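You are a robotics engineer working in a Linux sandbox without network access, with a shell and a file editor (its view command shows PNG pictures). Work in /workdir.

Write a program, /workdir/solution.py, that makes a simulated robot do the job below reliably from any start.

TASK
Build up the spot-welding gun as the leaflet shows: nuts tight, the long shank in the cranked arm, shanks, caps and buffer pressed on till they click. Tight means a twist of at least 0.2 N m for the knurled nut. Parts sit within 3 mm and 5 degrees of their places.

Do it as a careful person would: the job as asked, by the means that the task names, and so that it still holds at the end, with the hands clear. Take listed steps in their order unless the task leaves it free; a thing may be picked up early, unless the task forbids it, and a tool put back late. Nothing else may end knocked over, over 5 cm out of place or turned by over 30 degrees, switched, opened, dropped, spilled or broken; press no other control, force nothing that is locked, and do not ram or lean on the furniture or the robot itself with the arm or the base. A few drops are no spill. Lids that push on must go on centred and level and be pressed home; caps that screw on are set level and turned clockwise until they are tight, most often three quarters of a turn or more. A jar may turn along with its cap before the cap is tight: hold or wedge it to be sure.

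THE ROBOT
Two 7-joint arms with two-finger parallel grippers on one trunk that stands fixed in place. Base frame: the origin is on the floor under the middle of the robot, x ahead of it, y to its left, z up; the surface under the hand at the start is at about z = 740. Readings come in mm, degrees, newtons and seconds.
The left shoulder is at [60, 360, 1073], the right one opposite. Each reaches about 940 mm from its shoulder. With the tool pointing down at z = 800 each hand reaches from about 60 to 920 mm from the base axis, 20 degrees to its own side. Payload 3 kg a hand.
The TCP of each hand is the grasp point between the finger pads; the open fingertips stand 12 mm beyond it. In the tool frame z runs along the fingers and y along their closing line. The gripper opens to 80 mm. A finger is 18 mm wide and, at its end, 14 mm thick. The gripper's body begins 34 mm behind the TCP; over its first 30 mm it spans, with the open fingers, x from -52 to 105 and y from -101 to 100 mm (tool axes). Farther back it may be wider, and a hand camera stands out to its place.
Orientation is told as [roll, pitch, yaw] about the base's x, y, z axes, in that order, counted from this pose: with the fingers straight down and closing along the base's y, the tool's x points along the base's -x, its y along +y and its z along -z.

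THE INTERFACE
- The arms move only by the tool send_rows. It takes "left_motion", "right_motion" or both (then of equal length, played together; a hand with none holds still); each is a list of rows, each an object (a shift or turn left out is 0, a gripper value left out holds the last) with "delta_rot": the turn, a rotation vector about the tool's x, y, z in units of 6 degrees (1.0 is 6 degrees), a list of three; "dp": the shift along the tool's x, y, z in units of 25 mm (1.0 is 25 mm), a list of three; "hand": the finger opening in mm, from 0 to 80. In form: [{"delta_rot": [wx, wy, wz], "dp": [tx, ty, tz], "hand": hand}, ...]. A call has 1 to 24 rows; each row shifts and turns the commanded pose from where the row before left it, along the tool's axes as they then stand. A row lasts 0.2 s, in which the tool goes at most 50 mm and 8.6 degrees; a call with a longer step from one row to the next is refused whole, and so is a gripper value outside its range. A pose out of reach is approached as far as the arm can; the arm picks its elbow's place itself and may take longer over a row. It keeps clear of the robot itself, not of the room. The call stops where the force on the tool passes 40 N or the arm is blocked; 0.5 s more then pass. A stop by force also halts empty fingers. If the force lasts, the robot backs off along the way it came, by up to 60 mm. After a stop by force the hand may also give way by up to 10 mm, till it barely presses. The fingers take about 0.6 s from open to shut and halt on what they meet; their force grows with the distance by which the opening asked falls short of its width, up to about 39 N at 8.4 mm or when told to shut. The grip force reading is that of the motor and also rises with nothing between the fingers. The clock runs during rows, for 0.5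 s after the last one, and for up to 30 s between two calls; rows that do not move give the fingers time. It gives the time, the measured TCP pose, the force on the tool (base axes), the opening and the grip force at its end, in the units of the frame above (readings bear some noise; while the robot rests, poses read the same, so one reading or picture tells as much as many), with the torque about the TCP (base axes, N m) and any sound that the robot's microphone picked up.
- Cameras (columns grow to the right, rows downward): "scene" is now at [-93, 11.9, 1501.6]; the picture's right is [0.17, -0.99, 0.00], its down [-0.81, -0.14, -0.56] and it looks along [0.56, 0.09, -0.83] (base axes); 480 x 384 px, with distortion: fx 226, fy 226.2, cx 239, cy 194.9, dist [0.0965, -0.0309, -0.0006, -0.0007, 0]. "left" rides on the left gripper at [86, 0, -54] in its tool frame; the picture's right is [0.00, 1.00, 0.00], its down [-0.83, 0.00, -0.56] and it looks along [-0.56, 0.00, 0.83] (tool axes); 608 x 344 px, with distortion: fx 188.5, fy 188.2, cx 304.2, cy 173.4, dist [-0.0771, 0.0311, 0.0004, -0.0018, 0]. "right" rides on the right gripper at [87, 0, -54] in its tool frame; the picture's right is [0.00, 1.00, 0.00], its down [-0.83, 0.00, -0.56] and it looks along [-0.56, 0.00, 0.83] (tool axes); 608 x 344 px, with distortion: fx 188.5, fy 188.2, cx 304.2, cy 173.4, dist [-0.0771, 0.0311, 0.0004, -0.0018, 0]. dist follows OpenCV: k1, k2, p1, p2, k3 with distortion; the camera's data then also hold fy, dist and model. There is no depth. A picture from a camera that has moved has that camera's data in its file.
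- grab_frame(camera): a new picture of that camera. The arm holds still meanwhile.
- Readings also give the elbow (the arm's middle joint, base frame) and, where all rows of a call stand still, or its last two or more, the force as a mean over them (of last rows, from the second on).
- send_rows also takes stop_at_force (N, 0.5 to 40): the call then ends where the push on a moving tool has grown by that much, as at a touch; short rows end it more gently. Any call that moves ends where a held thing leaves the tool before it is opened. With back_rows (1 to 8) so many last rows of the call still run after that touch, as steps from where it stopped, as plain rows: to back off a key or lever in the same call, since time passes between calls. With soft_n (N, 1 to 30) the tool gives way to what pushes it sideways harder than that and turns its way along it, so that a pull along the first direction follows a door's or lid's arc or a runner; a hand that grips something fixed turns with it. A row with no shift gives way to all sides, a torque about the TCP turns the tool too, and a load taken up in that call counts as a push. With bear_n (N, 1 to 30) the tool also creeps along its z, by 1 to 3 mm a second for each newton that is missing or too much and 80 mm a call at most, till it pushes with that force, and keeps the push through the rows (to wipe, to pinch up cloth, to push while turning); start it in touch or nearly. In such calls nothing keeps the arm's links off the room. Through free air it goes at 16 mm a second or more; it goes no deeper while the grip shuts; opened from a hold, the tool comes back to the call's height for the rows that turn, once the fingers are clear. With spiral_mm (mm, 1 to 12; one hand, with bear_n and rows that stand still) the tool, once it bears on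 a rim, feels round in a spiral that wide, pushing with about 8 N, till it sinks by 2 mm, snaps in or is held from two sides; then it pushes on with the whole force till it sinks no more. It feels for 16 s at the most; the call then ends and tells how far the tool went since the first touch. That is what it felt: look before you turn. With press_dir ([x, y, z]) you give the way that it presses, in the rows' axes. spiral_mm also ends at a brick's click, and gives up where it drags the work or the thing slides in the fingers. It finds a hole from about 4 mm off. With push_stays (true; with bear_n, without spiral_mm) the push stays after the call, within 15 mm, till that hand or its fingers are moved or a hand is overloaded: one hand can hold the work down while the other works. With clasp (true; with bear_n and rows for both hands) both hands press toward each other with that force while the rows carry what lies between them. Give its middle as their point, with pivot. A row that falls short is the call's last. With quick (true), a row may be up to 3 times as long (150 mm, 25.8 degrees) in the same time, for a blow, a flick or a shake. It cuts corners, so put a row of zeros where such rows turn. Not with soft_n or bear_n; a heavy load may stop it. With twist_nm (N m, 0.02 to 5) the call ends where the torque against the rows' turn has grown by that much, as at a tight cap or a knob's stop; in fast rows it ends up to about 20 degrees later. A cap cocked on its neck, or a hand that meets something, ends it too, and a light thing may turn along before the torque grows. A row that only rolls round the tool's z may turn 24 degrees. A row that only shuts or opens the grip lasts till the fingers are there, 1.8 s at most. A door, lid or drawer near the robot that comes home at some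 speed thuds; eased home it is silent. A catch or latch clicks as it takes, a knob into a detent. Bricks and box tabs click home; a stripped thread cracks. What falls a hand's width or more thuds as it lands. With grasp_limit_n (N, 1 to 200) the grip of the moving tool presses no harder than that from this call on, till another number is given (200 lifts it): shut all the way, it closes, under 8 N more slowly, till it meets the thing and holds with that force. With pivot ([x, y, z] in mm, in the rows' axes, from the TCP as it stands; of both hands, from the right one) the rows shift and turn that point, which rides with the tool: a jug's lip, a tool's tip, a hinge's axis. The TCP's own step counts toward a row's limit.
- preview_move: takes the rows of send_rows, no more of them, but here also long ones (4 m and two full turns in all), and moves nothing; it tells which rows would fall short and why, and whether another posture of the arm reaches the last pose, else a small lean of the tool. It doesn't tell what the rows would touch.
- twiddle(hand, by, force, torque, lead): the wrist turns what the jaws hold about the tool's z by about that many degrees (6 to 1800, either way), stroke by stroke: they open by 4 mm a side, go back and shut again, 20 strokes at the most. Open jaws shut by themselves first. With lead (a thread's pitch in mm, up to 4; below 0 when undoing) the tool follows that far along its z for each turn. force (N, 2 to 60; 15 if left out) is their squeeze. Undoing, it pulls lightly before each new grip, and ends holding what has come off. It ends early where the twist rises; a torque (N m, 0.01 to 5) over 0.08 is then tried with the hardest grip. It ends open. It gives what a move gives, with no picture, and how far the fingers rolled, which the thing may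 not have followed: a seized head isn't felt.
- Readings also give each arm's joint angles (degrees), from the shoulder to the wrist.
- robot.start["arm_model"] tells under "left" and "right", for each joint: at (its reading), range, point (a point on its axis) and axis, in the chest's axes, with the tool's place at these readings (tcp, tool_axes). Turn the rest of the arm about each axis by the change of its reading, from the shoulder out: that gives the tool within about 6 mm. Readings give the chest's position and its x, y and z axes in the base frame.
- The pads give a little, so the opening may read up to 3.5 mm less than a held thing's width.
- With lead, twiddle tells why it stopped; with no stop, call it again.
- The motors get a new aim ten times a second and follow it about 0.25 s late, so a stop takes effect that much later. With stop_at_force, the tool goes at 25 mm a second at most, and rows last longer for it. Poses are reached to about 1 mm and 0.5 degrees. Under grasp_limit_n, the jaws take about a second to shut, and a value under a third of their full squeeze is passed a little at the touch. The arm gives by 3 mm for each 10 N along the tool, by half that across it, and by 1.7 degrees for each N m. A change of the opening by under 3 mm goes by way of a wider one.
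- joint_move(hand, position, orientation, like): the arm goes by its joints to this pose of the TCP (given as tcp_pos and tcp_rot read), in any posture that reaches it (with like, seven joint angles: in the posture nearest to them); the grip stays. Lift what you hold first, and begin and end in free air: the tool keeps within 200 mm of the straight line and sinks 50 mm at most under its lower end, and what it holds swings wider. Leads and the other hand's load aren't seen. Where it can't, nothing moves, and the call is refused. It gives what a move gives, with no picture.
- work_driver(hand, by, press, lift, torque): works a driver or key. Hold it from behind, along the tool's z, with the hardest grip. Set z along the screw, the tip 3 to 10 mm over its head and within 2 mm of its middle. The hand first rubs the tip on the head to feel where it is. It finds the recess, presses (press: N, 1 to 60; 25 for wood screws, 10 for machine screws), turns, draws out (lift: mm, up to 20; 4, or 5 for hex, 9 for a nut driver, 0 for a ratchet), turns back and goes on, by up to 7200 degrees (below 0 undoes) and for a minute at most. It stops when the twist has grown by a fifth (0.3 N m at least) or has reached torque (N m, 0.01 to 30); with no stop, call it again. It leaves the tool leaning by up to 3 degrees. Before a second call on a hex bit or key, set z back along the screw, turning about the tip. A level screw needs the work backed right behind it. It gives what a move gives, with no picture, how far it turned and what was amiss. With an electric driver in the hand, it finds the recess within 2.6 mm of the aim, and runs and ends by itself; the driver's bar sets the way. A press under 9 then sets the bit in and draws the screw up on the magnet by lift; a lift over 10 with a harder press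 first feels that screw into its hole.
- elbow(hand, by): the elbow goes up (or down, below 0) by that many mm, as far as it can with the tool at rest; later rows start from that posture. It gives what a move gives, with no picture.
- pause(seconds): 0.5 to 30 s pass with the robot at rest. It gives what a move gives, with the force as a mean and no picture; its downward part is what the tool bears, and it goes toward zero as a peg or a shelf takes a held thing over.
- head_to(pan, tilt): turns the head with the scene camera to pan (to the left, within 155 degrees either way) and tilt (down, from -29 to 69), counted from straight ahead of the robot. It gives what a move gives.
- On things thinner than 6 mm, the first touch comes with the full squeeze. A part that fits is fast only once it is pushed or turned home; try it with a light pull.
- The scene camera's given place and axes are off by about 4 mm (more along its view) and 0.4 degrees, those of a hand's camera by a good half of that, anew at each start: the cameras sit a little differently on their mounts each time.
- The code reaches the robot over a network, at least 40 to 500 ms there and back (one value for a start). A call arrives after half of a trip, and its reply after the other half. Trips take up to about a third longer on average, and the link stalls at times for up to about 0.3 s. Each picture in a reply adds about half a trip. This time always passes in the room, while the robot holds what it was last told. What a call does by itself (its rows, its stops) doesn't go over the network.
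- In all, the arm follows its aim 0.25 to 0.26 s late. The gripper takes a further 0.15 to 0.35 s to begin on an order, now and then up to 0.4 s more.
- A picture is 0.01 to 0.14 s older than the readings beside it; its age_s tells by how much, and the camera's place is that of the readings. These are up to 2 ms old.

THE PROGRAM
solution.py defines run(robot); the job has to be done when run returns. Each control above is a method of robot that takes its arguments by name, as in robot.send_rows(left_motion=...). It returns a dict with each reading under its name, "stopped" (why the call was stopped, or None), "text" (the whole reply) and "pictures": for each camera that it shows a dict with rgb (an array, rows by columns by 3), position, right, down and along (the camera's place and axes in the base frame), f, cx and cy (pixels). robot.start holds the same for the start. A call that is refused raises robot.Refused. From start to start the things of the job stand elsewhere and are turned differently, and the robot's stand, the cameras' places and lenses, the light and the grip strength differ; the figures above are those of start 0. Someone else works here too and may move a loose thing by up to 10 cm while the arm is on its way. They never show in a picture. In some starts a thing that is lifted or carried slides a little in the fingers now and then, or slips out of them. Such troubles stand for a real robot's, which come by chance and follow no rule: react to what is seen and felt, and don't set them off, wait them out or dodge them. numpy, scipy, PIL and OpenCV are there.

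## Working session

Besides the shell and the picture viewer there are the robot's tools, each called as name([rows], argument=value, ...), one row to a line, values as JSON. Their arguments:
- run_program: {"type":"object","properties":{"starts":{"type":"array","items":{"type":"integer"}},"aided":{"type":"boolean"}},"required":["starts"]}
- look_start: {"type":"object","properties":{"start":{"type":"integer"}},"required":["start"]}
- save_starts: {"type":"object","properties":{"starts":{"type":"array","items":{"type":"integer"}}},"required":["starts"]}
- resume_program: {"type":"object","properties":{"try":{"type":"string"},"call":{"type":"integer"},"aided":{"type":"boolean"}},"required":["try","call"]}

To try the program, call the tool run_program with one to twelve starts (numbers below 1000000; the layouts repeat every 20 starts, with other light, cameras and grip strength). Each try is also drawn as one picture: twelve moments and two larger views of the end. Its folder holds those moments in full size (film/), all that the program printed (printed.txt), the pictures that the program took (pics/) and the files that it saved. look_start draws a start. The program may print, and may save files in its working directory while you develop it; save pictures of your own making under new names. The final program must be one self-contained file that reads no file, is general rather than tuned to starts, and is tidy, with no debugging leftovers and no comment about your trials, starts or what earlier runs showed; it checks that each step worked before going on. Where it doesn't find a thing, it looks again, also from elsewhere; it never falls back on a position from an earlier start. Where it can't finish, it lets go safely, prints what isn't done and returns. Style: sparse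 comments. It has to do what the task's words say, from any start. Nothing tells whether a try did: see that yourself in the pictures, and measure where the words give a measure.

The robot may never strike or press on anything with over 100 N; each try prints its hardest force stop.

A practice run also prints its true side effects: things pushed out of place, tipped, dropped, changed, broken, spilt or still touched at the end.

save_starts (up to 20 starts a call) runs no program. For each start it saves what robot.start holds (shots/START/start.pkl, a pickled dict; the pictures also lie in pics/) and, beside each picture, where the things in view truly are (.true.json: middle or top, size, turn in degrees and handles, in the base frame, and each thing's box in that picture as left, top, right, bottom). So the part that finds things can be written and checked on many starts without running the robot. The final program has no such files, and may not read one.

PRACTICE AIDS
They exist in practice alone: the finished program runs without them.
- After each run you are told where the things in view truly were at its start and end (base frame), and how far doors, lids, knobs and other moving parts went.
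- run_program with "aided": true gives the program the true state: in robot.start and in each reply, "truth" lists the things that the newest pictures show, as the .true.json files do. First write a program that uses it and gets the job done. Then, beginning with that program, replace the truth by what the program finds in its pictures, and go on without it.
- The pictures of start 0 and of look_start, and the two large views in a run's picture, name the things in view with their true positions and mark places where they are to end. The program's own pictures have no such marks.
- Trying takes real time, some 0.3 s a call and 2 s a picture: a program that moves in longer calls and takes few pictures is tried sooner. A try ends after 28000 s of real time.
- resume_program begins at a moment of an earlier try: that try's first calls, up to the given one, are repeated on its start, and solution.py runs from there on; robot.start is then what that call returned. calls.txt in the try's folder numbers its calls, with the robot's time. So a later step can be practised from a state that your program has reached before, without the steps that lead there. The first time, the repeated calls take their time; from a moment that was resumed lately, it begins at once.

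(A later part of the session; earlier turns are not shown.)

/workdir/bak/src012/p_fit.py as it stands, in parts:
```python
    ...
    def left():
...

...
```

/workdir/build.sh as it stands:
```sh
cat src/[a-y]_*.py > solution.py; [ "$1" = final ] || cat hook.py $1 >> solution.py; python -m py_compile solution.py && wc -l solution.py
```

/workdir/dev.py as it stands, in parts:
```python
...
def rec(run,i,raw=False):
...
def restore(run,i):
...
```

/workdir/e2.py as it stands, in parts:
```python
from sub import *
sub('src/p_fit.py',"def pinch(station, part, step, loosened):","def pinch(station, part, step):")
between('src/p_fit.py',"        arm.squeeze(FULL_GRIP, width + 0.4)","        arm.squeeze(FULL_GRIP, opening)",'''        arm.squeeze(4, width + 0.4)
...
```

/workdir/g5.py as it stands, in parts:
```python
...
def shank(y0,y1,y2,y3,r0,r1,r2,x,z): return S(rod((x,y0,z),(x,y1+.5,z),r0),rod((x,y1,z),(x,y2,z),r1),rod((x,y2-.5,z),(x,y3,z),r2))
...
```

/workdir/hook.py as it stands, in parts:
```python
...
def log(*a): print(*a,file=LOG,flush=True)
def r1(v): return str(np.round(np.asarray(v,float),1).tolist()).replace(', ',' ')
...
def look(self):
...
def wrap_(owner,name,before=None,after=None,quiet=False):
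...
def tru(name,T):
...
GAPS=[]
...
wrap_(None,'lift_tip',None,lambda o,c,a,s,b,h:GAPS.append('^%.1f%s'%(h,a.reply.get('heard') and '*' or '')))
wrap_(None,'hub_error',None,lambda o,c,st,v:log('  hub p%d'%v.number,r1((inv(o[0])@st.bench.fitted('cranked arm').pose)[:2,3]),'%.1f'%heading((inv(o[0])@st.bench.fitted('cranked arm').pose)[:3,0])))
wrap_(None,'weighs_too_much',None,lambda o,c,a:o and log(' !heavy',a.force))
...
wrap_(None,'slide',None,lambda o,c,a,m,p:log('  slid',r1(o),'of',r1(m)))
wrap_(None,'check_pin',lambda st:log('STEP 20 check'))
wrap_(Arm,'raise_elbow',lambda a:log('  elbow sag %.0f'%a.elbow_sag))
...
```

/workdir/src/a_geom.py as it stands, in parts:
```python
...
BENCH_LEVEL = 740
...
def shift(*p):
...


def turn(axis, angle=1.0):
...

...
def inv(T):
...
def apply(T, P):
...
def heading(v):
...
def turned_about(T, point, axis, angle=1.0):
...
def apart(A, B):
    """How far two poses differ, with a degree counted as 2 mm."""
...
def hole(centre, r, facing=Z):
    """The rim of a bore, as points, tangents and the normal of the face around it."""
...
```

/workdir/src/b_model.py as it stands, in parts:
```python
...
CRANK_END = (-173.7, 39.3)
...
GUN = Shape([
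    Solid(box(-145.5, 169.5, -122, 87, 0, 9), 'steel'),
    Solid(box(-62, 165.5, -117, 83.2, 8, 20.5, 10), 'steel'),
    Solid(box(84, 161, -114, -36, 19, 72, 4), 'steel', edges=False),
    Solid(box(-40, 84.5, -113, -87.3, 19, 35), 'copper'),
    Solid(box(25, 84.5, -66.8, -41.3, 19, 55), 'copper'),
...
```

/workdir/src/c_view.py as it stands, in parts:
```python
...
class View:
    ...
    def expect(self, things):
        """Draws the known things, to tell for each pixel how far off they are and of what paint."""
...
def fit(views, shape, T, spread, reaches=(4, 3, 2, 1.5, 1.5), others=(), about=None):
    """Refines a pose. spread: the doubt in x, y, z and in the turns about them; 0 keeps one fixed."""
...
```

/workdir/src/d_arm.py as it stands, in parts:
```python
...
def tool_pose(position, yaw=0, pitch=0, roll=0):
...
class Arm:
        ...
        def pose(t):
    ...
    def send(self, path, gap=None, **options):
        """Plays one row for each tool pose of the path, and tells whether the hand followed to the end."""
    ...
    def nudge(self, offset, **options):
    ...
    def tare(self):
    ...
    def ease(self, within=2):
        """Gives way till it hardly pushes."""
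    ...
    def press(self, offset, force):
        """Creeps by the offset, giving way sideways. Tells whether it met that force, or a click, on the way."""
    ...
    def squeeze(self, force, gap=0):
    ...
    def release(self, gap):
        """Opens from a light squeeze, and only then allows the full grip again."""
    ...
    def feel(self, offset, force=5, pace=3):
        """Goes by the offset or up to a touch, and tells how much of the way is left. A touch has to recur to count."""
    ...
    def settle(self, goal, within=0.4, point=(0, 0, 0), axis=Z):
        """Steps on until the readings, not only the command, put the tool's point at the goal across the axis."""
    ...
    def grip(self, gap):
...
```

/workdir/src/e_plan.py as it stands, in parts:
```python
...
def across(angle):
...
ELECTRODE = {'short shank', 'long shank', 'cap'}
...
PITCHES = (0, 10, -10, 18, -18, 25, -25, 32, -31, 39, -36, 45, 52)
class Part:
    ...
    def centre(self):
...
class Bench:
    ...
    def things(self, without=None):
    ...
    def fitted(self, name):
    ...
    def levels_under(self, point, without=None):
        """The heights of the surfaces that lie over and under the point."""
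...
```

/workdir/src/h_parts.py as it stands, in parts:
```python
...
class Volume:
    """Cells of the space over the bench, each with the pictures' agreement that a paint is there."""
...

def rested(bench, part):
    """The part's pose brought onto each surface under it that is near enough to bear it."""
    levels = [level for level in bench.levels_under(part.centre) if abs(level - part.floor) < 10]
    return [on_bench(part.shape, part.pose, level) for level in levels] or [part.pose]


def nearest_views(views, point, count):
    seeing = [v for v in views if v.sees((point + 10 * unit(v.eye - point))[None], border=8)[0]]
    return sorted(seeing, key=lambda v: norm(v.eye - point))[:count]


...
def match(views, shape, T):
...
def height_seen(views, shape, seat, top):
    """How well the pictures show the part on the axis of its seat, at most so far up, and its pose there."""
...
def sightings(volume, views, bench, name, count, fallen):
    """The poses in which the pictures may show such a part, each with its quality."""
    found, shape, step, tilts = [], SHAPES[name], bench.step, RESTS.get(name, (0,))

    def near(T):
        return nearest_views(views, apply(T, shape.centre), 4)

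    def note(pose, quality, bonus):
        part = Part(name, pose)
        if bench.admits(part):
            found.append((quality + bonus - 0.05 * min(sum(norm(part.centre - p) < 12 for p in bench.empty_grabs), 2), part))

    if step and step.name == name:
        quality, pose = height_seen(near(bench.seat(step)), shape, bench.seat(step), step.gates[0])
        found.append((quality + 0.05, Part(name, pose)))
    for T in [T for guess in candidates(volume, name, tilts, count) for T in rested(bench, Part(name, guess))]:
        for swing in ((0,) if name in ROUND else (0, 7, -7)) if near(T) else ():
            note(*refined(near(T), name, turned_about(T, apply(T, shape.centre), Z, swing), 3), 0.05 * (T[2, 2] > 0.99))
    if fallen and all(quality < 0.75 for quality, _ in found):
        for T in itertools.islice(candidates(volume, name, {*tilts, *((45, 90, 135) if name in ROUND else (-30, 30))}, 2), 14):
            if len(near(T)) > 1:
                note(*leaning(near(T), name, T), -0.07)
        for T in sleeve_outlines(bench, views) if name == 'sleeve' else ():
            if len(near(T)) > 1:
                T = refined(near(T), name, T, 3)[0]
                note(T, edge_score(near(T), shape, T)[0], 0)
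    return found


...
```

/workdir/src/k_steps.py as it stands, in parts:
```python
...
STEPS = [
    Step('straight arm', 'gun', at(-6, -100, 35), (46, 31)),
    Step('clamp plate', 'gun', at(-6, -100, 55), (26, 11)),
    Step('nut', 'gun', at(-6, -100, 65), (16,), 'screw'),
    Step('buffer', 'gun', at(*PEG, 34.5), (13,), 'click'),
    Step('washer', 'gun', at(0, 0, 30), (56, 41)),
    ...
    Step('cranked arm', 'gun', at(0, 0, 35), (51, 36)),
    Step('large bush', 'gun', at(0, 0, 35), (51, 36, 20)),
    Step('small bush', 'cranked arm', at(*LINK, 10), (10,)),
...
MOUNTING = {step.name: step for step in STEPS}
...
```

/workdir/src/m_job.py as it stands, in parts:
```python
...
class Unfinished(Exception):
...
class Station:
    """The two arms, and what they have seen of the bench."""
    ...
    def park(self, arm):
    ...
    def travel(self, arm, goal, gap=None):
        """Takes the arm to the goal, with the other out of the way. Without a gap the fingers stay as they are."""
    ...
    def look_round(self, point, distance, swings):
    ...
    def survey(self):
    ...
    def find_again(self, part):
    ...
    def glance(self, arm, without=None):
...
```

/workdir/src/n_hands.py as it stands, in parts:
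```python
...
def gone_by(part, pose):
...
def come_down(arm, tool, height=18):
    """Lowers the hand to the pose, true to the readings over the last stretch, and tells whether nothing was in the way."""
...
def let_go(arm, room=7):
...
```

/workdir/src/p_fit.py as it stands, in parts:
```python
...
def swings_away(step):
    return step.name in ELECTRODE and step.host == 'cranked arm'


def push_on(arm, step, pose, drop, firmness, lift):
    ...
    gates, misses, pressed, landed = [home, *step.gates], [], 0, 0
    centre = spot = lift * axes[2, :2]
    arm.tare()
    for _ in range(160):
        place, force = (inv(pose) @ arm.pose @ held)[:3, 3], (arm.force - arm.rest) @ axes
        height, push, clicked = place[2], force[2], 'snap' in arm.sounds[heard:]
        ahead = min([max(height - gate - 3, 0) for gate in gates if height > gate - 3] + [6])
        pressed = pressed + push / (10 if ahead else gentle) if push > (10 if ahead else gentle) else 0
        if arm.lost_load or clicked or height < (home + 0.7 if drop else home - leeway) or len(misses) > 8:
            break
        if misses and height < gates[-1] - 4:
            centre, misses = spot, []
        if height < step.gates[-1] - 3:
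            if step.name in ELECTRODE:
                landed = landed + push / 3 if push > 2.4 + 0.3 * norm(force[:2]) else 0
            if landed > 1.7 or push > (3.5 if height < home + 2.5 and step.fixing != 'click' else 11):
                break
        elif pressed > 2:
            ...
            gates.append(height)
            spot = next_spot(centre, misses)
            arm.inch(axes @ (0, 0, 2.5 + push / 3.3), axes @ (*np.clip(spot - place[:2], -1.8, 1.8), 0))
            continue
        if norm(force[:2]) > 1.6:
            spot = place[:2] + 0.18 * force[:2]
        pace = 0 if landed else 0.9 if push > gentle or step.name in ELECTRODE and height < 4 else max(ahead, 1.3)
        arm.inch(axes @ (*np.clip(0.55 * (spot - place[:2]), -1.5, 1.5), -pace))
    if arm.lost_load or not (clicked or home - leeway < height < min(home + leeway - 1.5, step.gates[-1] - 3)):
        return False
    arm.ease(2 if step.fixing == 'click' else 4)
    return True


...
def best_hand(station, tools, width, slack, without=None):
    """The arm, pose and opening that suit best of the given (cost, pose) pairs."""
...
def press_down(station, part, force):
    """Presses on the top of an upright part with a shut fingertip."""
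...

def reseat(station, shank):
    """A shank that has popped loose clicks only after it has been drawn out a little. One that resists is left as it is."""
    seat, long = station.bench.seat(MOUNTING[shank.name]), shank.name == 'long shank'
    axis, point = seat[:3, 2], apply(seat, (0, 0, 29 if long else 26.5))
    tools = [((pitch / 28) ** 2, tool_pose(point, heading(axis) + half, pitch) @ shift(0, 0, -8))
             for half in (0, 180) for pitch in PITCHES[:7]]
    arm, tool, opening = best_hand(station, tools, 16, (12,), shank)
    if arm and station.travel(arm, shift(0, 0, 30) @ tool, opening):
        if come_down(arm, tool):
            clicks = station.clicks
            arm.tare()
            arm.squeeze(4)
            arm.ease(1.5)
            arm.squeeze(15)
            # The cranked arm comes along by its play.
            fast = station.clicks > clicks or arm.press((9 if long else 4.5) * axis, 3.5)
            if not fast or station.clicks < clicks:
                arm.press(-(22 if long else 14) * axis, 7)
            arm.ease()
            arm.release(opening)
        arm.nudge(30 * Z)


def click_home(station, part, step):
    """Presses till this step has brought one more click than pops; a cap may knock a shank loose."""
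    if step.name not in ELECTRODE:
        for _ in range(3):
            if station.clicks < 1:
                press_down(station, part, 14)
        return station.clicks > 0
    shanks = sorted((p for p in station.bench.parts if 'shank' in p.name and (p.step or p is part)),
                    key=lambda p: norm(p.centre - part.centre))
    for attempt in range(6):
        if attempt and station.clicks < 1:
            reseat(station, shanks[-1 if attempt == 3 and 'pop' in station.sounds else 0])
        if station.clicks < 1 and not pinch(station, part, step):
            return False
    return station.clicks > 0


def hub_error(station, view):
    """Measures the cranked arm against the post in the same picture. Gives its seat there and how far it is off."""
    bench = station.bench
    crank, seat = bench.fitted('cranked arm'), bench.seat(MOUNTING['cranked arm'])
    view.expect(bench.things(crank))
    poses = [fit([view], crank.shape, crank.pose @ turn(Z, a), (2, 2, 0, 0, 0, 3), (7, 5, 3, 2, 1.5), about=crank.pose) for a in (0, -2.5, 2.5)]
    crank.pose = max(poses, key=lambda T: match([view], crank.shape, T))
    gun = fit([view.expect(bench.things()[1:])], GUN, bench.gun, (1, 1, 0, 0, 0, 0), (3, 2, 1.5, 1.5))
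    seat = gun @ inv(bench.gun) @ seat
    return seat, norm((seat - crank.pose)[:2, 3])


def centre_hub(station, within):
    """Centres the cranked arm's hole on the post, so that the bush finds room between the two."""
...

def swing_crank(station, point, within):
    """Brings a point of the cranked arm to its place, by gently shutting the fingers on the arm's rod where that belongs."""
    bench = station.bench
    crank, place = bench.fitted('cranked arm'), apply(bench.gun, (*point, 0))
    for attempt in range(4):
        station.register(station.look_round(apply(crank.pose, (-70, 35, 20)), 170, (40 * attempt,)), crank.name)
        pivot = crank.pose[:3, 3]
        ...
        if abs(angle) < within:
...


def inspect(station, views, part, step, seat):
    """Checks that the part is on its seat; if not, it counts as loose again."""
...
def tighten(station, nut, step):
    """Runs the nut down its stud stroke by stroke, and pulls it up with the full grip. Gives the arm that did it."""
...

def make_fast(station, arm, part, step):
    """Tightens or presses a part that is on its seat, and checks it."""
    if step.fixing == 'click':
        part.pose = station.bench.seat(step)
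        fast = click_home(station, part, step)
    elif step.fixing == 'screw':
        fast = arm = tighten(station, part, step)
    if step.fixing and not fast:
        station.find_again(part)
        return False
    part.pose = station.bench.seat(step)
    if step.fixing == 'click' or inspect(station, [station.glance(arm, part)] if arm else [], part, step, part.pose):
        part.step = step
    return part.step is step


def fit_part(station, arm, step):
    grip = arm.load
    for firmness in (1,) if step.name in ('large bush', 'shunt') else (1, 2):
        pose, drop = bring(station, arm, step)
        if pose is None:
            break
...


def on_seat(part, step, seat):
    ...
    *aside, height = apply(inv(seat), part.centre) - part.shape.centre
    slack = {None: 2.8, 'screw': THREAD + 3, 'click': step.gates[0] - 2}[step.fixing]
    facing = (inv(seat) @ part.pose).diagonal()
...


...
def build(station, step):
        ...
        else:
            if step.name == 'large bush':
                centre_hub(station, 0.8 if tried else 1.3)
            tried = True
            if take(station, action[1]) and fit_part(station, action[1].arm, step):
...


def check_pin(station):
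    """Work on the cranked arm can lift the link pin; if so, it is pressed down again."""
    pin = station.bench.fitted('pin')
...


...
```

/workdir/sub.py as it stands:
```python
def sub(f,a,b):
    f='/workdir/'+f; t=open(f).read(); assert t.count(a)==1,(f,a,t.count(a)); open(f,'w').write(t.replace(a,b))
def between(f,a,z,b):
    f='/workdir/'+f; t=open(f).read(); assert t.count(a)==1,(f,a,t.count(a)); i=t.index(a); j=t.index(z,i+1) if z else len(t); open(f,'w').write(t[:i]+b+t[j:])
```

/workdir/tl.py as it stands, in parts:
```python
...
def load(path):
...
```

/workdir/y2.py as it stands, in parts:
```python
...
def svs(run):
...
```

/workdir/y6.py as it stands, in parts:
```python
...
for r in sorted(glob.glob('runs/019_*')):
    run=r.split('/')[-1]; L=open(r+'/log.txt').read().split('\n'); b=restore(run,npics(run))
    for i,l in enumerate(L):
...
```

```bash
cd /workdir && export OMP_NUM_THREADS=1 PYTHONPATH=.:$PYTHONPATH && cat > e.py <<'E'
from sub import sub,between
between('src/h_parts.py','def rested(','def nearest_views','''def rested(bench, part, views):
    """The part's pose brought onto each surface near enough to bear it. Seen from one side only, it may seem to float."""
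    heights = [level - part.floor for level in bench.levels_under(part.centre)]
    sight = min((part.centre - view.eye for view in views), key=norm)
    moves = [h * Z for h in heights if abs(h) < 10] or [0 * Z] + [h * sight / sight[2] for h in heights if -25 < h < 0]
    return [shift(move) @ part.pose for move in moves]


''')
sub('src/h_parts.py','rested(bench, Part(name, guess))','rested(bench, Part(name, guess), views)')
sub('src/b_model.py',"(51, 36, 20)),","(51, 36, 20), 'shake'),")
f='src/p_fit.py'
sub(f,'''        if arm.lost_load or clicked or height < (home + 0.7 if drop else home - leeway) or len(misses) > 8:
''','''        perched = step.fixing == 'shake' and height < step.gates[-1] + 3 and len(misses) > 1
        if arm.lost_load or clicked or perched or height < (home + 0.7 if drop else home - leeway) or len(misses) > 8:
''')
sub(f,"not (clicked or home - leeway","not (clicked or perched or home - leeway")
between(f,'def reseat(','def click_home','''def rock(arm, seat):
    """Tips the held shank to and fro in its socket till it clicks."""
    heard, level = len(arm.sounds), np.cross(seat[:3, 2], Z)
    for up, aside in np.diff([(0, 0), (2, 0), (4, 0), (3, 2), (3, -2), (6, 0), (1, -2), (1, 2), (-2, 0), (0, 0)], axis=0):
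        if not arm.sounds[heard:]:
            arm.send([turned_about(arm.aim, apply(seat, 8 * Z), up * level + aside * Z)] * 2)


def reseat(station, shank):
    """A shank that has popped loose sags in its socket. Draws it out a little and pushes it home; one that resists is left."""
    seat, long = station.bench.seat(MOUNTING[shank.name]), shank.name == 'long shank'
    axis, point = seat[:3, 2], apply(seat, (0, 0, 29 if long else 26.5))
    tools = [((pitch / 28) ** 2, tool_pose(point, heading(axis) + half, pitch) @ shift(0, 0, -8))
             for half in (0, 180) for pitch in PITCHES[:7]]
    arm, tool, opening = best_hand(station, tools, 16, (12,), shank)
    if arm and station.travel(arm, shift(0, 0, 30) @ tool, opening):
        if come_down(arm, tool):
            clicks = station.clicks
            arm.tare()
            arm.squeeze(4)
            arm.ease(1.5)
            arm.squeeze(15)
            # The cranked arm comes along by its play.
            fast = station.clicks > clicks or arm.press((9 if long else 4.5) * axis, 3.5)
            if not fast or station.clicks < clicks:
                clicks = station.clicks
                arm.press(-(22 if long else 14) * axis, 5)
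                if station.clicks == clicks:
                    rock(arm, seat)
            arm.ease()
            arm.release(opening)
        arm.nudge(30 * Z)


''')
sub(f,'''    for attempt in range(6):
        if attempt and station.clicks < 1:
            reseat(station, shanks[-1 if attempt == 3 and 'pop' in station.sounds else 0])
''','''    for attempt in range(10):
        if attempt and station.clicks < 1:
            reseat(station, shanks[-1 if attempt in (5, 8) and 'pop' in station.sounds else 0])
''')
between(f,'def hub_error(','def swing_crank','''def hub_seat(station, view):
    """Measures the cranked arm and the gun in the same picture, and gives the arm's seat there."""
    bench = station.bench
    crank = bench.fitted('cranked arm')
    view.expect(bench.things(crank))
    poses = [fit([view], crank.shape, crank.pose @ turn(Z, a), (2, 2, 0, 0, 0, 3), (7, 5, 3, 2, 1.5), about=crank.pose)
             for a in (0, -2.5, 2.5)]
    crank.pose = max(poses, key=lambda T: match([view], crank.shape, T))
    gun = fit([view.expect(bench.things()[1:])], GUN, bench.gun, (1, 1, 0, 0, 0, 0), (3, 2, 1.5, 1.5))
    return gun @ MOUNTING[crank.name].seat


def shake_in(station, bush):
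    """The bush stands on the rim of the cranked arm's hole. Centres that arm and stirs it till the bush drops in."""
    bench = station.bench
    crank, home = bench.fitted('cranked arm'), bench.seat(MOUNTING[bush.name])

    def tools():
        return [(cost + abs(s - 40) / 8, tool_pose(apply(crank.pose, s * across(151) + 17 * Z), heading(crank.pose[:3, 0]) + yaw))
                for s in (40, 44, 36) for cost, yaw in ((0, 151), (1, -29))]

    arm, tool, opening = best_hand(station, tools(), 33, (9, 6), crank)
    if arm is None or not station.travel(arm, shift(0, 0, 35) @ tool, opening):
        return
    hub_seat(station, arm.look())
    if come_down(arm, min((T for _, T in tools()), key=lambda T: apart(T, tool))):
        arm.grip(0)
        for radius in (1.2, 1.8, 2.4):
            view = station.glance(arm, bush)
            bush.pose = height_seen([view], bush.shape, home, 20)[1]
            seat = hub_seat(station, view)
            if gone_by(bush, home) < 3:
                break
            held = inv(view.tool) @ crank.pose
            for height in (1.5, 0):
                arm.settle(shift(height * Z) @ seat @ inv(held), 0.5, held[:3, 3])
            crank.pose = seat
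            arm.send([shift(radius * across(angle)) @ arm.aim for angle in range(0, 540, 30)] + [arm.aim], stop_at_force=20)
        arm.grip(opening)
    arm.nudge(35 * Z)


''')
between(f,'def make_fast(','def fit_part','''def make_fast(station, arm, part, step):
    """Tightens, presses or shakes down a part that is on its seat, and checks it."""
    fast = True
    if step.fixing == 'click':
        part.pose = station.bench.seat(step)
        fast = click_home(station, part, step)
    elif step.fixing == 'screw':
        fast = arm = tighten(station, part, step)
    elif step.fixing == 'shake' and gone_by(part, station.bench.seat(step)) > 5:
        shake_in(station, part)
        arm = None
    if not fast:
        station.find_again(part)
        return False
    part.pose = station.bench.seat(step)
    if step.fixing == 'click' or inspect(station, [station.glance(arm, part)] if arm else [], part, step, part.pose):
        part.step = step
    return part.step is step


''')
sub(f,"gone_by(part, station.bench.seat(step)) > 5:","(part.pose - station.bench.seat(step))[2, 3] > (5 if arm else 2.8):")
sub(f,"'click': step.gates[0] - 2}","'click': step.gates[0] - 2, 'shake': step.gates[-1] + 4}")
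sub(f,'''            if step.name == 'large bush':
                centre_hub(station, 0.8 if tried else 1.3)
''','')
between(f,'def check_pin(',None,'''def true_up(station):
    """Pressing the electrodes in swings the cranked arm aside, which tips and lifts the link pin."""
    bench = station.bench
    pin = bench.fitted('pin')
    seat = bench.seat(MOUNTING['cranked arm']) @ pin.step.seat
    for within in (0.45, 0.25, 0.25, 0.25):
        swing_crank(station, CRANK_END, within)
        views = [view.expect(bench.things(pin)) for view in station.look_round(pin.centre, 130, (0, 60))]
        pin.pose = fit(views, pin.shape, height_seen(views, pin.shape, seat, 12)[1], (2, 2, 1.5, 0, 0, 0))
        *aside, height = (pin.pose - seat)[:3, 3]
        if np.hypot(*aside) < 1.7 and height < 2.5:
            return
        press_down(station, pin, 8)
    raise Unfinished('the link pin does not sit straight')


def run(robot):
    station, to_do = Station(robot), list(STEPS)
    try:
        station.survey()
        while to_do:
            build(station, to_do[0])
            to_do.pop(0)
        true_up(station)
    except (Unfinished, robot.Refused) as trouble:
        print(f'Stopped: {trouble}. Not fitted: {", ".join(step.name for step in to_do) or "nothing"}.')
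    for arm in station.arms:
        if arm.load:
            arm.feel((BENCH_LEVEL - arm.pose[2, 3]) * Z, 3)
            let_go(arm)
        station.park(arm)
''')
sub('hook.py',"wrap_(None,'hub_error',None,lambda o,c,st,v:log('  hub p%d'%v.number,r1((inv(o[0])@st.bench.fitted('cranked arm').pose)[:2,3]),'%.1f'%heading((inv(o[0])@st.bench.fitted('cranked arm').pose)[:3,0])))","wrap_(None,'hub_seat',None,lambda o,c,st,v:log('  hub p%d'%v.number,r1((inv(o)@st.bench.fitted('cranked arm').pose)[:2,3]),'%.1f'%heading((inv(o)@st.bench.fitted('cranked arm').pose)[:3,0])))\nwrap_(None,'shake_in',lambda *a:log(' !shake'))\nwrap_(None,'rock',lambda *a:SP[0].n,lambda o,c,a,s:GAPS.append('rock%d'%(SP[0].n-c)))")
sub('hook.py',"wrap_(None,'check_pin',lambda st:log('STEP 20 check'))","wrap_(None,'true_up',lambda st:log('STEP 20 check'),lambda o,c,st:log('  pin',r1((inv(st.bench.gun)@st.bench.fitted('pin').pose)[:3,3]-(8,62,32.8)),tru('pin',st.bench.fitted('pin').pose)))")
E
python e.py && sh build.sh && cat > y5.py <<'E'
from dev import *
import glob
for r in sorted(glob.glob('runs/01[79]_*')):
    run=r.split('/')[-1]; L=open(r+'/log.txt').read()
    groups=[[int(x) for x in m.split(',')] for m in re.findall(r'seen \[([\d, ]+)\]',L[L.index('STEP 20'):])] if 'STEP 20' in L else []
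    for g in groups:
        b=restore(run,g[-1]); pin=b.fitted('pin'); views=[rec(run,i).expect(b.things(pin)) for i in g]
        seat=b.seat(MOUNTING['cranked arm'])@pin.step.seat
        T=fit(views, pin.shape, height_seen(views, pin.shape, seat, 12)[1], (2, 2, 1.5, 0, 0, 0))
        t=[x for x in pickle.load(open(f'{r}/p{g[-1]:03d}.pkl','rb'))['truth'] if x['name']=='link pin']
        print(run,g,(inv(seat)@T)[:3,3],'true tilt',t and t[0]['tilt'])
E
python y5.py; cat /tmp/y4_*.txt | grep -v "missing \[\] changed \[\]"; cat /tmp/y4_*.txt | wc -l
```

```text
017_start41 [218, 219] q0.80 head [ 0.65 -0.28  0.98] axis [1.61 0.93] true tilt 2 d134
017_start41 [220, 221] q0.81 head [ 0.18 -0.21  1.04] axis [-1.83  2.08] true tilt 0 d129
017_start44 [119, 120] q0.81 head [-0.02 -0.09  0.85] axis [-0.38  2.7 ] true tilt 0 d135
017_start44 [121, 122] q0.83 head [0.01 0.19 1.02] axis [-2.19  2.08] true tilt 0 d133
019_start64 [126, 127] q0.79 head [-0.83 -0.16  0.89] axis [-0.15  2.97] true tilt 0 d128
019_start65 [166, 167] q0.77 head [-0.4  -0.24  1.92] axis [-0.6   1.45] true tilt 0 d130
019_start65 [168, 169] q0.79 head [-0.2  -0.45  1.63] axis [-2.14  2.46] true tilt 0 d129
019_start65 [162] q0.00 head [0. 0. 1.] axis [0. 0.] true tilt 9 d158
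019_start65 [163] q0.00 head [0. 0. 1.] axis [0. 0.] true tilt 14 d159
019_start65 [164] q0.35 head [ 3.62 -2.51  0.5 ] axis [ 7.01 -0.29] true tilt 15 d202
019_start66 [136, 137] q0.83 head [ 0.34 -0.02  0.84] axis [-2.45  1.93] true tilt 0 d131
019_start68 [172, 173] q0.78 head [ 2.67 -0.29  0.76] axis [4.85 0.59] true tilt 6 d130
019_start68 [172] q0.87 head [ 2.42 -0.53  1.37] axis [6.73 0.04] true tilt 6 d130
019_start68 [173] q0.74 head [ 2.49 -0.34  0.48] axis [ 0.22 -0.87] true tilt 6 d132
019_start69 [133, 134] q0.81 head [-0.45  0.2   0.86] axis [-0.67  1.84] true tilt 0 d128
019_start70 [139, 140] q0.78 head [-0.61  0.22  1.02] axis [-1.69  1.66] true tilt 0 d134
019_start70 [141, 142] q0.76 head [-0.74  0.01  1.45] axis [-1.09  1.02] true tilt 0 d134
019_start72 [128, 129] q0.81 head [-0.61 -0.05  1.59] axis [-3.18  1.45] true tilt 0 d133
019_start72 [130, 131] q0.80 head [-0.31 -0.12  0.95] axis [-3.44  0.8 ] true tilt 0 d132
019_start73 [127, 128] q0.86 head [-0.2   0.56  0.57] axis [-1.63  1.57] true tilt 0 d128
019_start74 [123, 124] q0.84 head [-0.56  0.08  0.89] axis [-2.56  1.26] true tilt 0 d130
019_start74 [119] q0.00 head [0. 0. 1.] axis [0. 0.] true tilt 9 d156
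019_start74 [120] q0.00 head [0. 0. 1.] axis [0. 0.] true tilt 15 d158
019_start74 [121] q0.40 head [ 4.21 -2.7   0.75] axis [ 8.63 -0.82] true tilt 15 d202
019_start75 [140, 141] q0.76 head [-0.24  0.15  1.38] axis [-1.06  1.64] true tilt 0 d134
019_start75 [137] q0.00 head [0. 0. 1.] axis [0. 0.] true tilt 6 d124
017_start51 missing [] changed [('clamp plate', array([310., 252., 745.]), np.float64(1.0))] 42s
015_start38 missing [] changed [('sleeve', array([378.,   7., 755.]), np.float64(1.0))] 43s
017_start42 missing ['sleeve'] changed [] 55s
017_start48 missing ['cap'] changed [('buffer', array([827., -59., 750.]), np.float64(1.0))] 58s
28Traceback (most recent call last):
  File "/workdir/e.py", line 12, in <module>
    sub('src/b_model.py',"(51, 36, 20)),","(51, 36, 20), 'shake'),")
    ~~~^^^^^^^^^^^^^^^^^^^^^^^^^^^^^^^^^^^^^^^^^^^^^^^^^^^^^^^^^^^^^
  File "/workdir/sub.py", line 2, in sub
    f='/workdir/'+f; t=open(f).read(); assert t.count(a)==1,(f,a,t.count(a)); open(f,'w').write(t.replace(a,b))
                                              ^^^^^^^^^^^^^
AssertionError: ('/workdir/src/b_model.py', '(51, 36, 20)),', 0)
```

```bash
cd /workdir && export OMP_NUM_THREADS=1 PYTHONPATH=.:$PYTHONPATH && grep -l "(51, 36, 20)" src/*.py && python - <<'E'
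t=open('e.py').read(); i=t.index("between('src/h_parts.py'"); j=t.index("sub('src/b_model.py'")
open('e.py','w').write((t[:i]+t[j:]).replace('src/b_model.py','src/k_steps.py'))
E
python e.py && sh build.sh && cat > y5.py <<'E'
from dev import *
import glob
for r in sorted(glob.glob('runs/01[79]_*')):
    run=r.split('/')[-1]; L=open(r+'/log.txt').read()
    groups=[[int(x) for x in m.split(',')] for m in re.findall(r'seen \[([\d, ]+)\]',L[L.index('STEP 20'):])] if 'STEP 20' in L else []
    for g in groups:
        b=restore(run,g[-1]); pin=b.fitted('pin'); views=[rec(run,i).expect(b.things(pin)) for i in g]
        seat=b.seat(MOUNTING['cranked arm'])@pin.step.seat
        T=fit(views, pin.shape, height_seen(views, pin.shape, seat, 12)[1], (2, 2, 1.5, 0, 0, 0))
        t=[x for x in pickle.load(open(f'{r}/p{g[-1]:03d}.pkl','rb'))['truth'] if x['name']=='link pin']
        print(run,g,(inv(seat)@T)[:3,3],'true tilt',t and t[0]['tilt'])
E
python y5.py
```

```text
src/k_steps.py
2758 solution.py
017_start41 [218, 219] [ 0.66 -0.17  0.72] true tilt 2
017_start41 [220, 221] [-0.01  0.01  0.79] true tilt 0
017_start44 [119, 120] [0.03 0.3  0.32] true tilt 0
017_start44 [121, 122] [-0.15  0.4   0.86] true tilt 0
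019_start64 [126, 127] [-0.84  0.14  0.75] true tilt 0
019_start65 [166, 167] [-0.45 -0.19  1.99] true tilt 0
019_start65 [168, 169] [-0.42 -0.24  1.5 ] true tilt 0
019_start66 [136, 137] [0.22 0.18 0.5 ] true tilt 0
019_start68 [172, 173] [ 2.67 -0.03 -0.29] true tilt 6
019_start69 [133, 134] [-0.55  0.43  0.65] true tilt 0
019_start70 [139, 140] [-0.77  0.33  0.99] true tilt 0
019_start70 [141, 142] [-0.86 -0.07  1.67] true tilt 0
019_start72 [128, 129] [-0.77  0.07  1.51] true tilt 0
019_start72 [130, 131] [-0.18 -0.06  0.87] true tilt 0
019_start73 [127, 128] [-0.25  0.65  0.55] true tilt 0
019_start74 [123, 124] [-0.67  0.22  0.68] true tilt 0
019_start75 [140, 141] [-0.25  0.22  1.45] true tilt 0
```

```bash
cd /workdir && export OMP_NUM_THREADS=1 PYTHONPATH=.:$PYTHONPATH && python lg.py 017_start48 | head -8 | cut -c1-200; cat > y8.py <<'E'
from y2 import *
run='017_start48'
b=restore(run,0); views=svs(run)
tr={tuple(t['centre']) for i in range(1,30) for t in pickle.load(open(f'runs/{run}/p{i:03d}.pkl','rb'))['truth'] if 'cap' in t['name']}
print(tr,[(p.name,p.centre) for p in b.parts if p.name in ELECTRODE])
b.parts=[p for p in b.parts if p.name!='cap']
for v in views: v.expect(b.things())
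vol=Volume(views,['copper'],b.outline,b.gun[:3,3],800,48)
print([(round(q,2),p.centre.round().tolist(),round(p.pose[2,2])) for q,p in sightings(vol,views,b,'cap',8,False)])
E
python y8.py
```

```text
== 017_start48
SURVEY gun [645.9 191.3 740.5] missing ['buffer', 'cap'] cpu 53
STEP 3 buffer t410.6 pic33
 !search buffer [579.6 -136.4 740.5]
 !review 3 last p36 forgot [] found ['cap [510.6 -199.9 756.9] t89'] missing ['buffer']
 !review 8 last p41 forgot [] found [] missing ['buffer']
 !review 26 last p59 forgot [] found ['buffer [826.7 -58.6 750.3] t0 <T[0.3 0.6 -1.3] t0>'] missing []
STEP 7 large bush t831.2 pic75
set() [('short shank', array([525.2 , -56.37, 757.04])), ('long shank', array([ 526.65, -103.94,  756.92])), ('cap', array([ 518.25, -153.34,  756.93]))]
[(np.float64(0.37), [518.0, -154.0, 748.0], 0), (np.float64(0.43), [517.0, -154.0, 756.0], 0), (np.float64(0.33), [517.0, -155.0, 748.0], 0), (np.float64(0.63), [518.0, -153.0, 757.0], 0), (np.float64(0.34), [514.0, -154.0, 751.0], -1), (np.float64(0.26), [514.0, -156.0, 759.0], -1), (np.float64(0.35), [518.0, -155.0, 751.0], 1), (np.float64(0.41), [514.0, -153.0, 760.0], 1), (np.float64(0.35), [513.0, -201.0, 748.0], 0), (np.float64(0.38), [511.0, -203.0, 756.0], 0), (np.float64(0.31), [508.0, -199.0, 748.0], 0), (np.float64(0.44), [511.0, -199.0, 757.0], 0), (np.float64(0.37), [507.0, -199.0, 751.0], -1), (np.float64(0.34), [508.0, -200.0, 760.0], -1), (np.float64(0.32), [505.0, -199.0, 751.0], 1), (np.float64(0.42), [507.0, -201.0, 760.0], 1)]
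```

```bash
cd /workdir && python lg.py 019_start65 6 | sed "s/'//g; s/drop 0 //" | sed 's/  */ /g' | cut -c1-190; python lg.py 019_start67 15 | sed "s/'//g; s/drop 0 //" | sed 's/  */ /g' | cut -c1-210
```

```text
STEP 6 cranked arm t600.8 pic50
 choose 2.6 fit L0/0 y-66 cranked arm [333.7 539.0 759.7] t0 <T[0.3 0.0 0.3] t0 y-0> 0s
 approach p51 q0.68 off [0.3 0.5 0.3] 0.0 <T[0.0 -0.5 -0.0] t0 y-0>
 take gap 7.0/7.6 q0.62 <T[0.3 -0.9 -0.3] t0 y-0>
 hold p53 1.09/0.67 [0.6 -0.9 -0.4] [-0.2 0.4 -2.0] <T[0.1 -1.0 -1.3] t0 y-0>
 !push failed calls 45 at [0.5 0.1 43.6] misses [0.3 -0.2] [-1.5 0.0] [-0.8 0.5] [1.1 1.0] [-0.8 -1.7] [1.0 -1.8] [-0.4 1.4] [1.3 -0.8] [-1.6 1.5] [] pitch 1
 !hold p54 0.51/0.67 [0.0 -3.0 7.2] [-1.2 -2.0 -8.9] <T[1.9 -5.5 -1.0] t18 y-2>
 hold p55 0.64/0.67 [0.7 0.5 0.5] [-1.6 2.1 -0.8] <T[0.2 -6.0 -0.2] t16 y-2>
 !push failed calls 16 at [0.3 0.3 26.1] misses [] pitch 3
 !set_down
 !travel failed left [725.1 647.4 810.1] [726.9 647.8 978.5] stopped in row 21 (left hand): the held thing left the tool
 !search cranked arm [726.9 647.8 775.0]
 elbow sag 71
 !review 3 last p58 forgot [] found [] missing [cranked arm]
 !review 8 last p63 forgot [] found [] missing [cranked arm]
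 elbow sag 70
 !review 26 last p81 forgot [] found [cranked arm [680.5 589.2 767.2] t90 <T[-0.5 -0.2 -0.2] t90 y0>] missing []
 choose 14.1 drag left [11.5 27.7] True cranked arm [680.5 589.2 767.2] t90 <T[-0.5 -0.2 -0.2] t90 y0> 5s
 elbow sag 123
 approach p82 q0.68 off [-0.3 0.3 0.1] -0.1 <T[-0.2 -0.5 -0.3] t90 y0>
 slid [13.4 25.8 0.0] of [11.5 27.7 0.0]
 !search cranked arm [693.8 615.1 767.2]
 !review 3 last p85 forgot [] found [cranked arm [701.0 624.8 759.9] t0 <T[0.0 -0.8 0.1] t0 y-0>] missing []
 choose 0.8 fit L0/0 y27 cranked arm [701.0 624.8 759.9] t0 <T[0.0 -0.8 0.1] t0 y-0> 0s
 elbow sag 84
 approach p86 q0.62 off [0.2 -0.3 -0.0] 0.1 <T[-0.2 -0.5 0.1] t0 y-0>
 take gap 7.4/7.6 q0.44 <T[0.4 -0.2 -0.1] t0 y-0>
 hold p88 1.21/0.54 [0.9 -1.0 0.7] [0.4 -0.4 -3.7] <T[-0.2 -0.8 -0.2] t1 y0>
 !push failed calls 40 at [-0.3 -2.4 52.3] misses [-0.3 0.2] [1.3 -0.6] [1.5 0.8] [-0.8 -0.4] [-0.2 -1.6] [0.4 1.4] [-1.1 1.2] [-1.9 0.6] [-1.8 -1.0] [] pitch 0
 !hold p89 0.97/0.54 [1.0 -1.9 1.6] [0.3 -3.2 -6.7] <T[-0.0 -0.6 -0.8] t4 y0>
 hold p90 1.05/0.56 [-0.2 -0.2 0.4] [-0.2 -1.1 -0.2] <T[-0.1 -0.4 0.3] t1 y-0>
 !push failed calls 21 at [0.1 0.2 5.5] misses [] pitch 4
 !set_down
 !search cranked arm [701.1 650.4 774.0]
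 !review 3 last p93 forgot [] found [cranked arm [702.2 651.0 760.0] t0 <T[-0.2 -0.0 -0.0] t0 y0>] missing []
 choose 1.5 fit L0/0 y10 cranked arm [702.2 651.0 760.0] t0 <T[-0.2 -0.0 -0.0] t0 y0> 0s
 approach p94 q0.64 off [0.2 -0.2 0.1] 0.1 <T[-0.4 0.1 -0.2] t0 y0>
 take gap 7.5/7.6 q0.52 <T[-0.6 0.1 -0.3] t0 y0>
 !hold p96 1.05/0.55 [2.5 -1.0 1.4] [0.6 -4.8 -9.7] <T[-0.5 -0.8 0.2] t5 y0>
 !hold p97 0.97/0.55 [-0.1 -0.1 2.9] [0.1 -2.1 -0.7] <T[-0.2 -0.4 -0.3] t2 y0>
 push calls 24 at [0.1 -0.0 1.4] misses [] pitch 7
 hold p98 1.23/0.67 [0.1 0.1 -0.3] [0.1 0.2 -0.0] <T[0.1 -0.7 -0.5] t0 y-0>
 seen [99] h1.1 q0.72 <T[-0.2 -0.8 1.0] t1 y0>
 fast []
STEP 15 nut t2201.8 pic131
 choose 11.6 relay R40/0 y-178 nut [897.4 -88.1 747.2] t0 <T[-0.4 -0.9 -0.2] t0> 8s
 elbow sag 146
 approach p132 q0.85 off [-0.8 0.0 -0.1] 0.0 <T[0.4 -1.0 -0.2] t0>
 take gap 24.2/25.2 q0.78 <T[0.3 -1.2 0.9] t0>
 !set_down
 !travel failed right [546.8 151.3 779.8] [892.7 -87.2 875.3] stopped in row 5 (right hand): the held thing left the tool
 !search nut [892.7 -87.2 775.0]
 !review 3 last p136 forgot [] found [nut [883.3 -86.1 747.3] t0 <T[1.7 -0.9 2.7] t49>] missing []
 choose 9.9 relay R35/0 y-170 nut [883.3 -86.1 747.3] t0 <T[1.7 -0.9 2.7] t49> 7s
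 approach p137 q0.53 off [-0.2 0.9 0.0] 0.0 <T[1.9 -1.7 2.7] t49>
 take gap 24.7/25.2 q0.49 <T[1.8 -0.6 2.2] t48>
 !set_down
 !search nut [549.5 151.7 747.9]
 !review 3 last p141 forgot [] found [nut [549.2 153.2 747.3] t0 <T[0.8 -2.2 2.7] t49>] missing []
 choose 0.3 fit L0/0 y-15 nut [549.2 153.2 747.3] t0 <T[0.8 -2.2 2.7] t49> 1s
 approach p142 q0.66 off [2.1 -0.3 0.0] 0.0 <T[-1.4 -1.9 2.6] t49>
 take gap 25.6/25.2 q0.47 <T[0.1 -2.5 0.7] t50>
 register p144 host [-0.5 -0.4 35.0] -0.1 <T[0.3 -1.0 -0.0] t0 y0>
 hold p144 0.84/0.47 [0.0 0.0 0.0] [0.0 0.0 0.0] <T[0.5 -3.1 0.6] t50>
 !push failed calls 48 at [-1.6 0.4 16.8] misses [0.5 -0.2] [-0.6 0.2] [0.2 1.3] [-0.4 -1.5] [1.8 0.9] [0.7 -1.2] [-1.4 -0.4] [-0.5 1.6] [0.9 -0.2] [] pitch 0
 register p145 host [-0.4 0.1 35.0] -0.1 <T[-0.2 -0.9 -0.0] t0 y0>
 hold p145 0.85/0.47 [0.0 0.2 -1.3] [0.0 -0.9 0.0] <T[2.2 -2.7 0.4] t56>
 !push failed calls 60 at [-1.6 0.2 16.5] misses [0.6 -0.1] [-0.4 0.2] [-0.7 -1.1] [0.3 1.1] [0.5 0.3] [-0.0 -0.4] [-0.1 -1.2] [-1.8 0.6] [-1.7 0.1] [] pitch 1
 !set_down
 !search nut [550.9 148.5 750.7]
 !review 3 last p148 forgot [] found [nut [562.6 142.6 747.2] t0 <T[0.4 -0.6 -0.2] t0>] missing []
 choose 0.9 fit L0/0 y-15 nut [562.6 142.6 747.2] t0 <T[0.4 -0.6 -0.2] t0> 1s
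 approach p149 q0.67 off [0.1 -0.4 -0.0] 0.0 <T[0.3 -0.2 -0.2] t0>
 take gap 24.4/25.2 q0.57 <T[0.7 -1.2 -0.4] t1>
 register p151 host [-0.4 0.3 35.0] 0.6 <T[0.6 -1.2 -0.0] t0 y-0>
 hold p151 1.11/0.57 [0.0 0.0 0.0] [0.0 0.0 0.0] <T[-0.1 -0.3 -0.3] t1>
 push calls 11 at [-0.8 -0.4 9.3] misses [] pitch 0
 register p152 host [-0.4 -0.1 35.0] 0.9 <T[0.4 -1.4 -0.0] t0 y0>
 elbow sag 94
 register p153 host [0.2 -0.1 35.0] 0.8 <T[0.2 -0.7 -0.0] t0 y0>
 register p154 host [0.1 -0.1 35.0] 0.6 <T[-0.0 -1.7 -0.0] t0 y-0>
 tighten left 2193 110 70 44* 11*#0.01 11
 seen [155] h1.0 q0.69 <T[0.7 -1.4 0.5] t0>
 fast []
```

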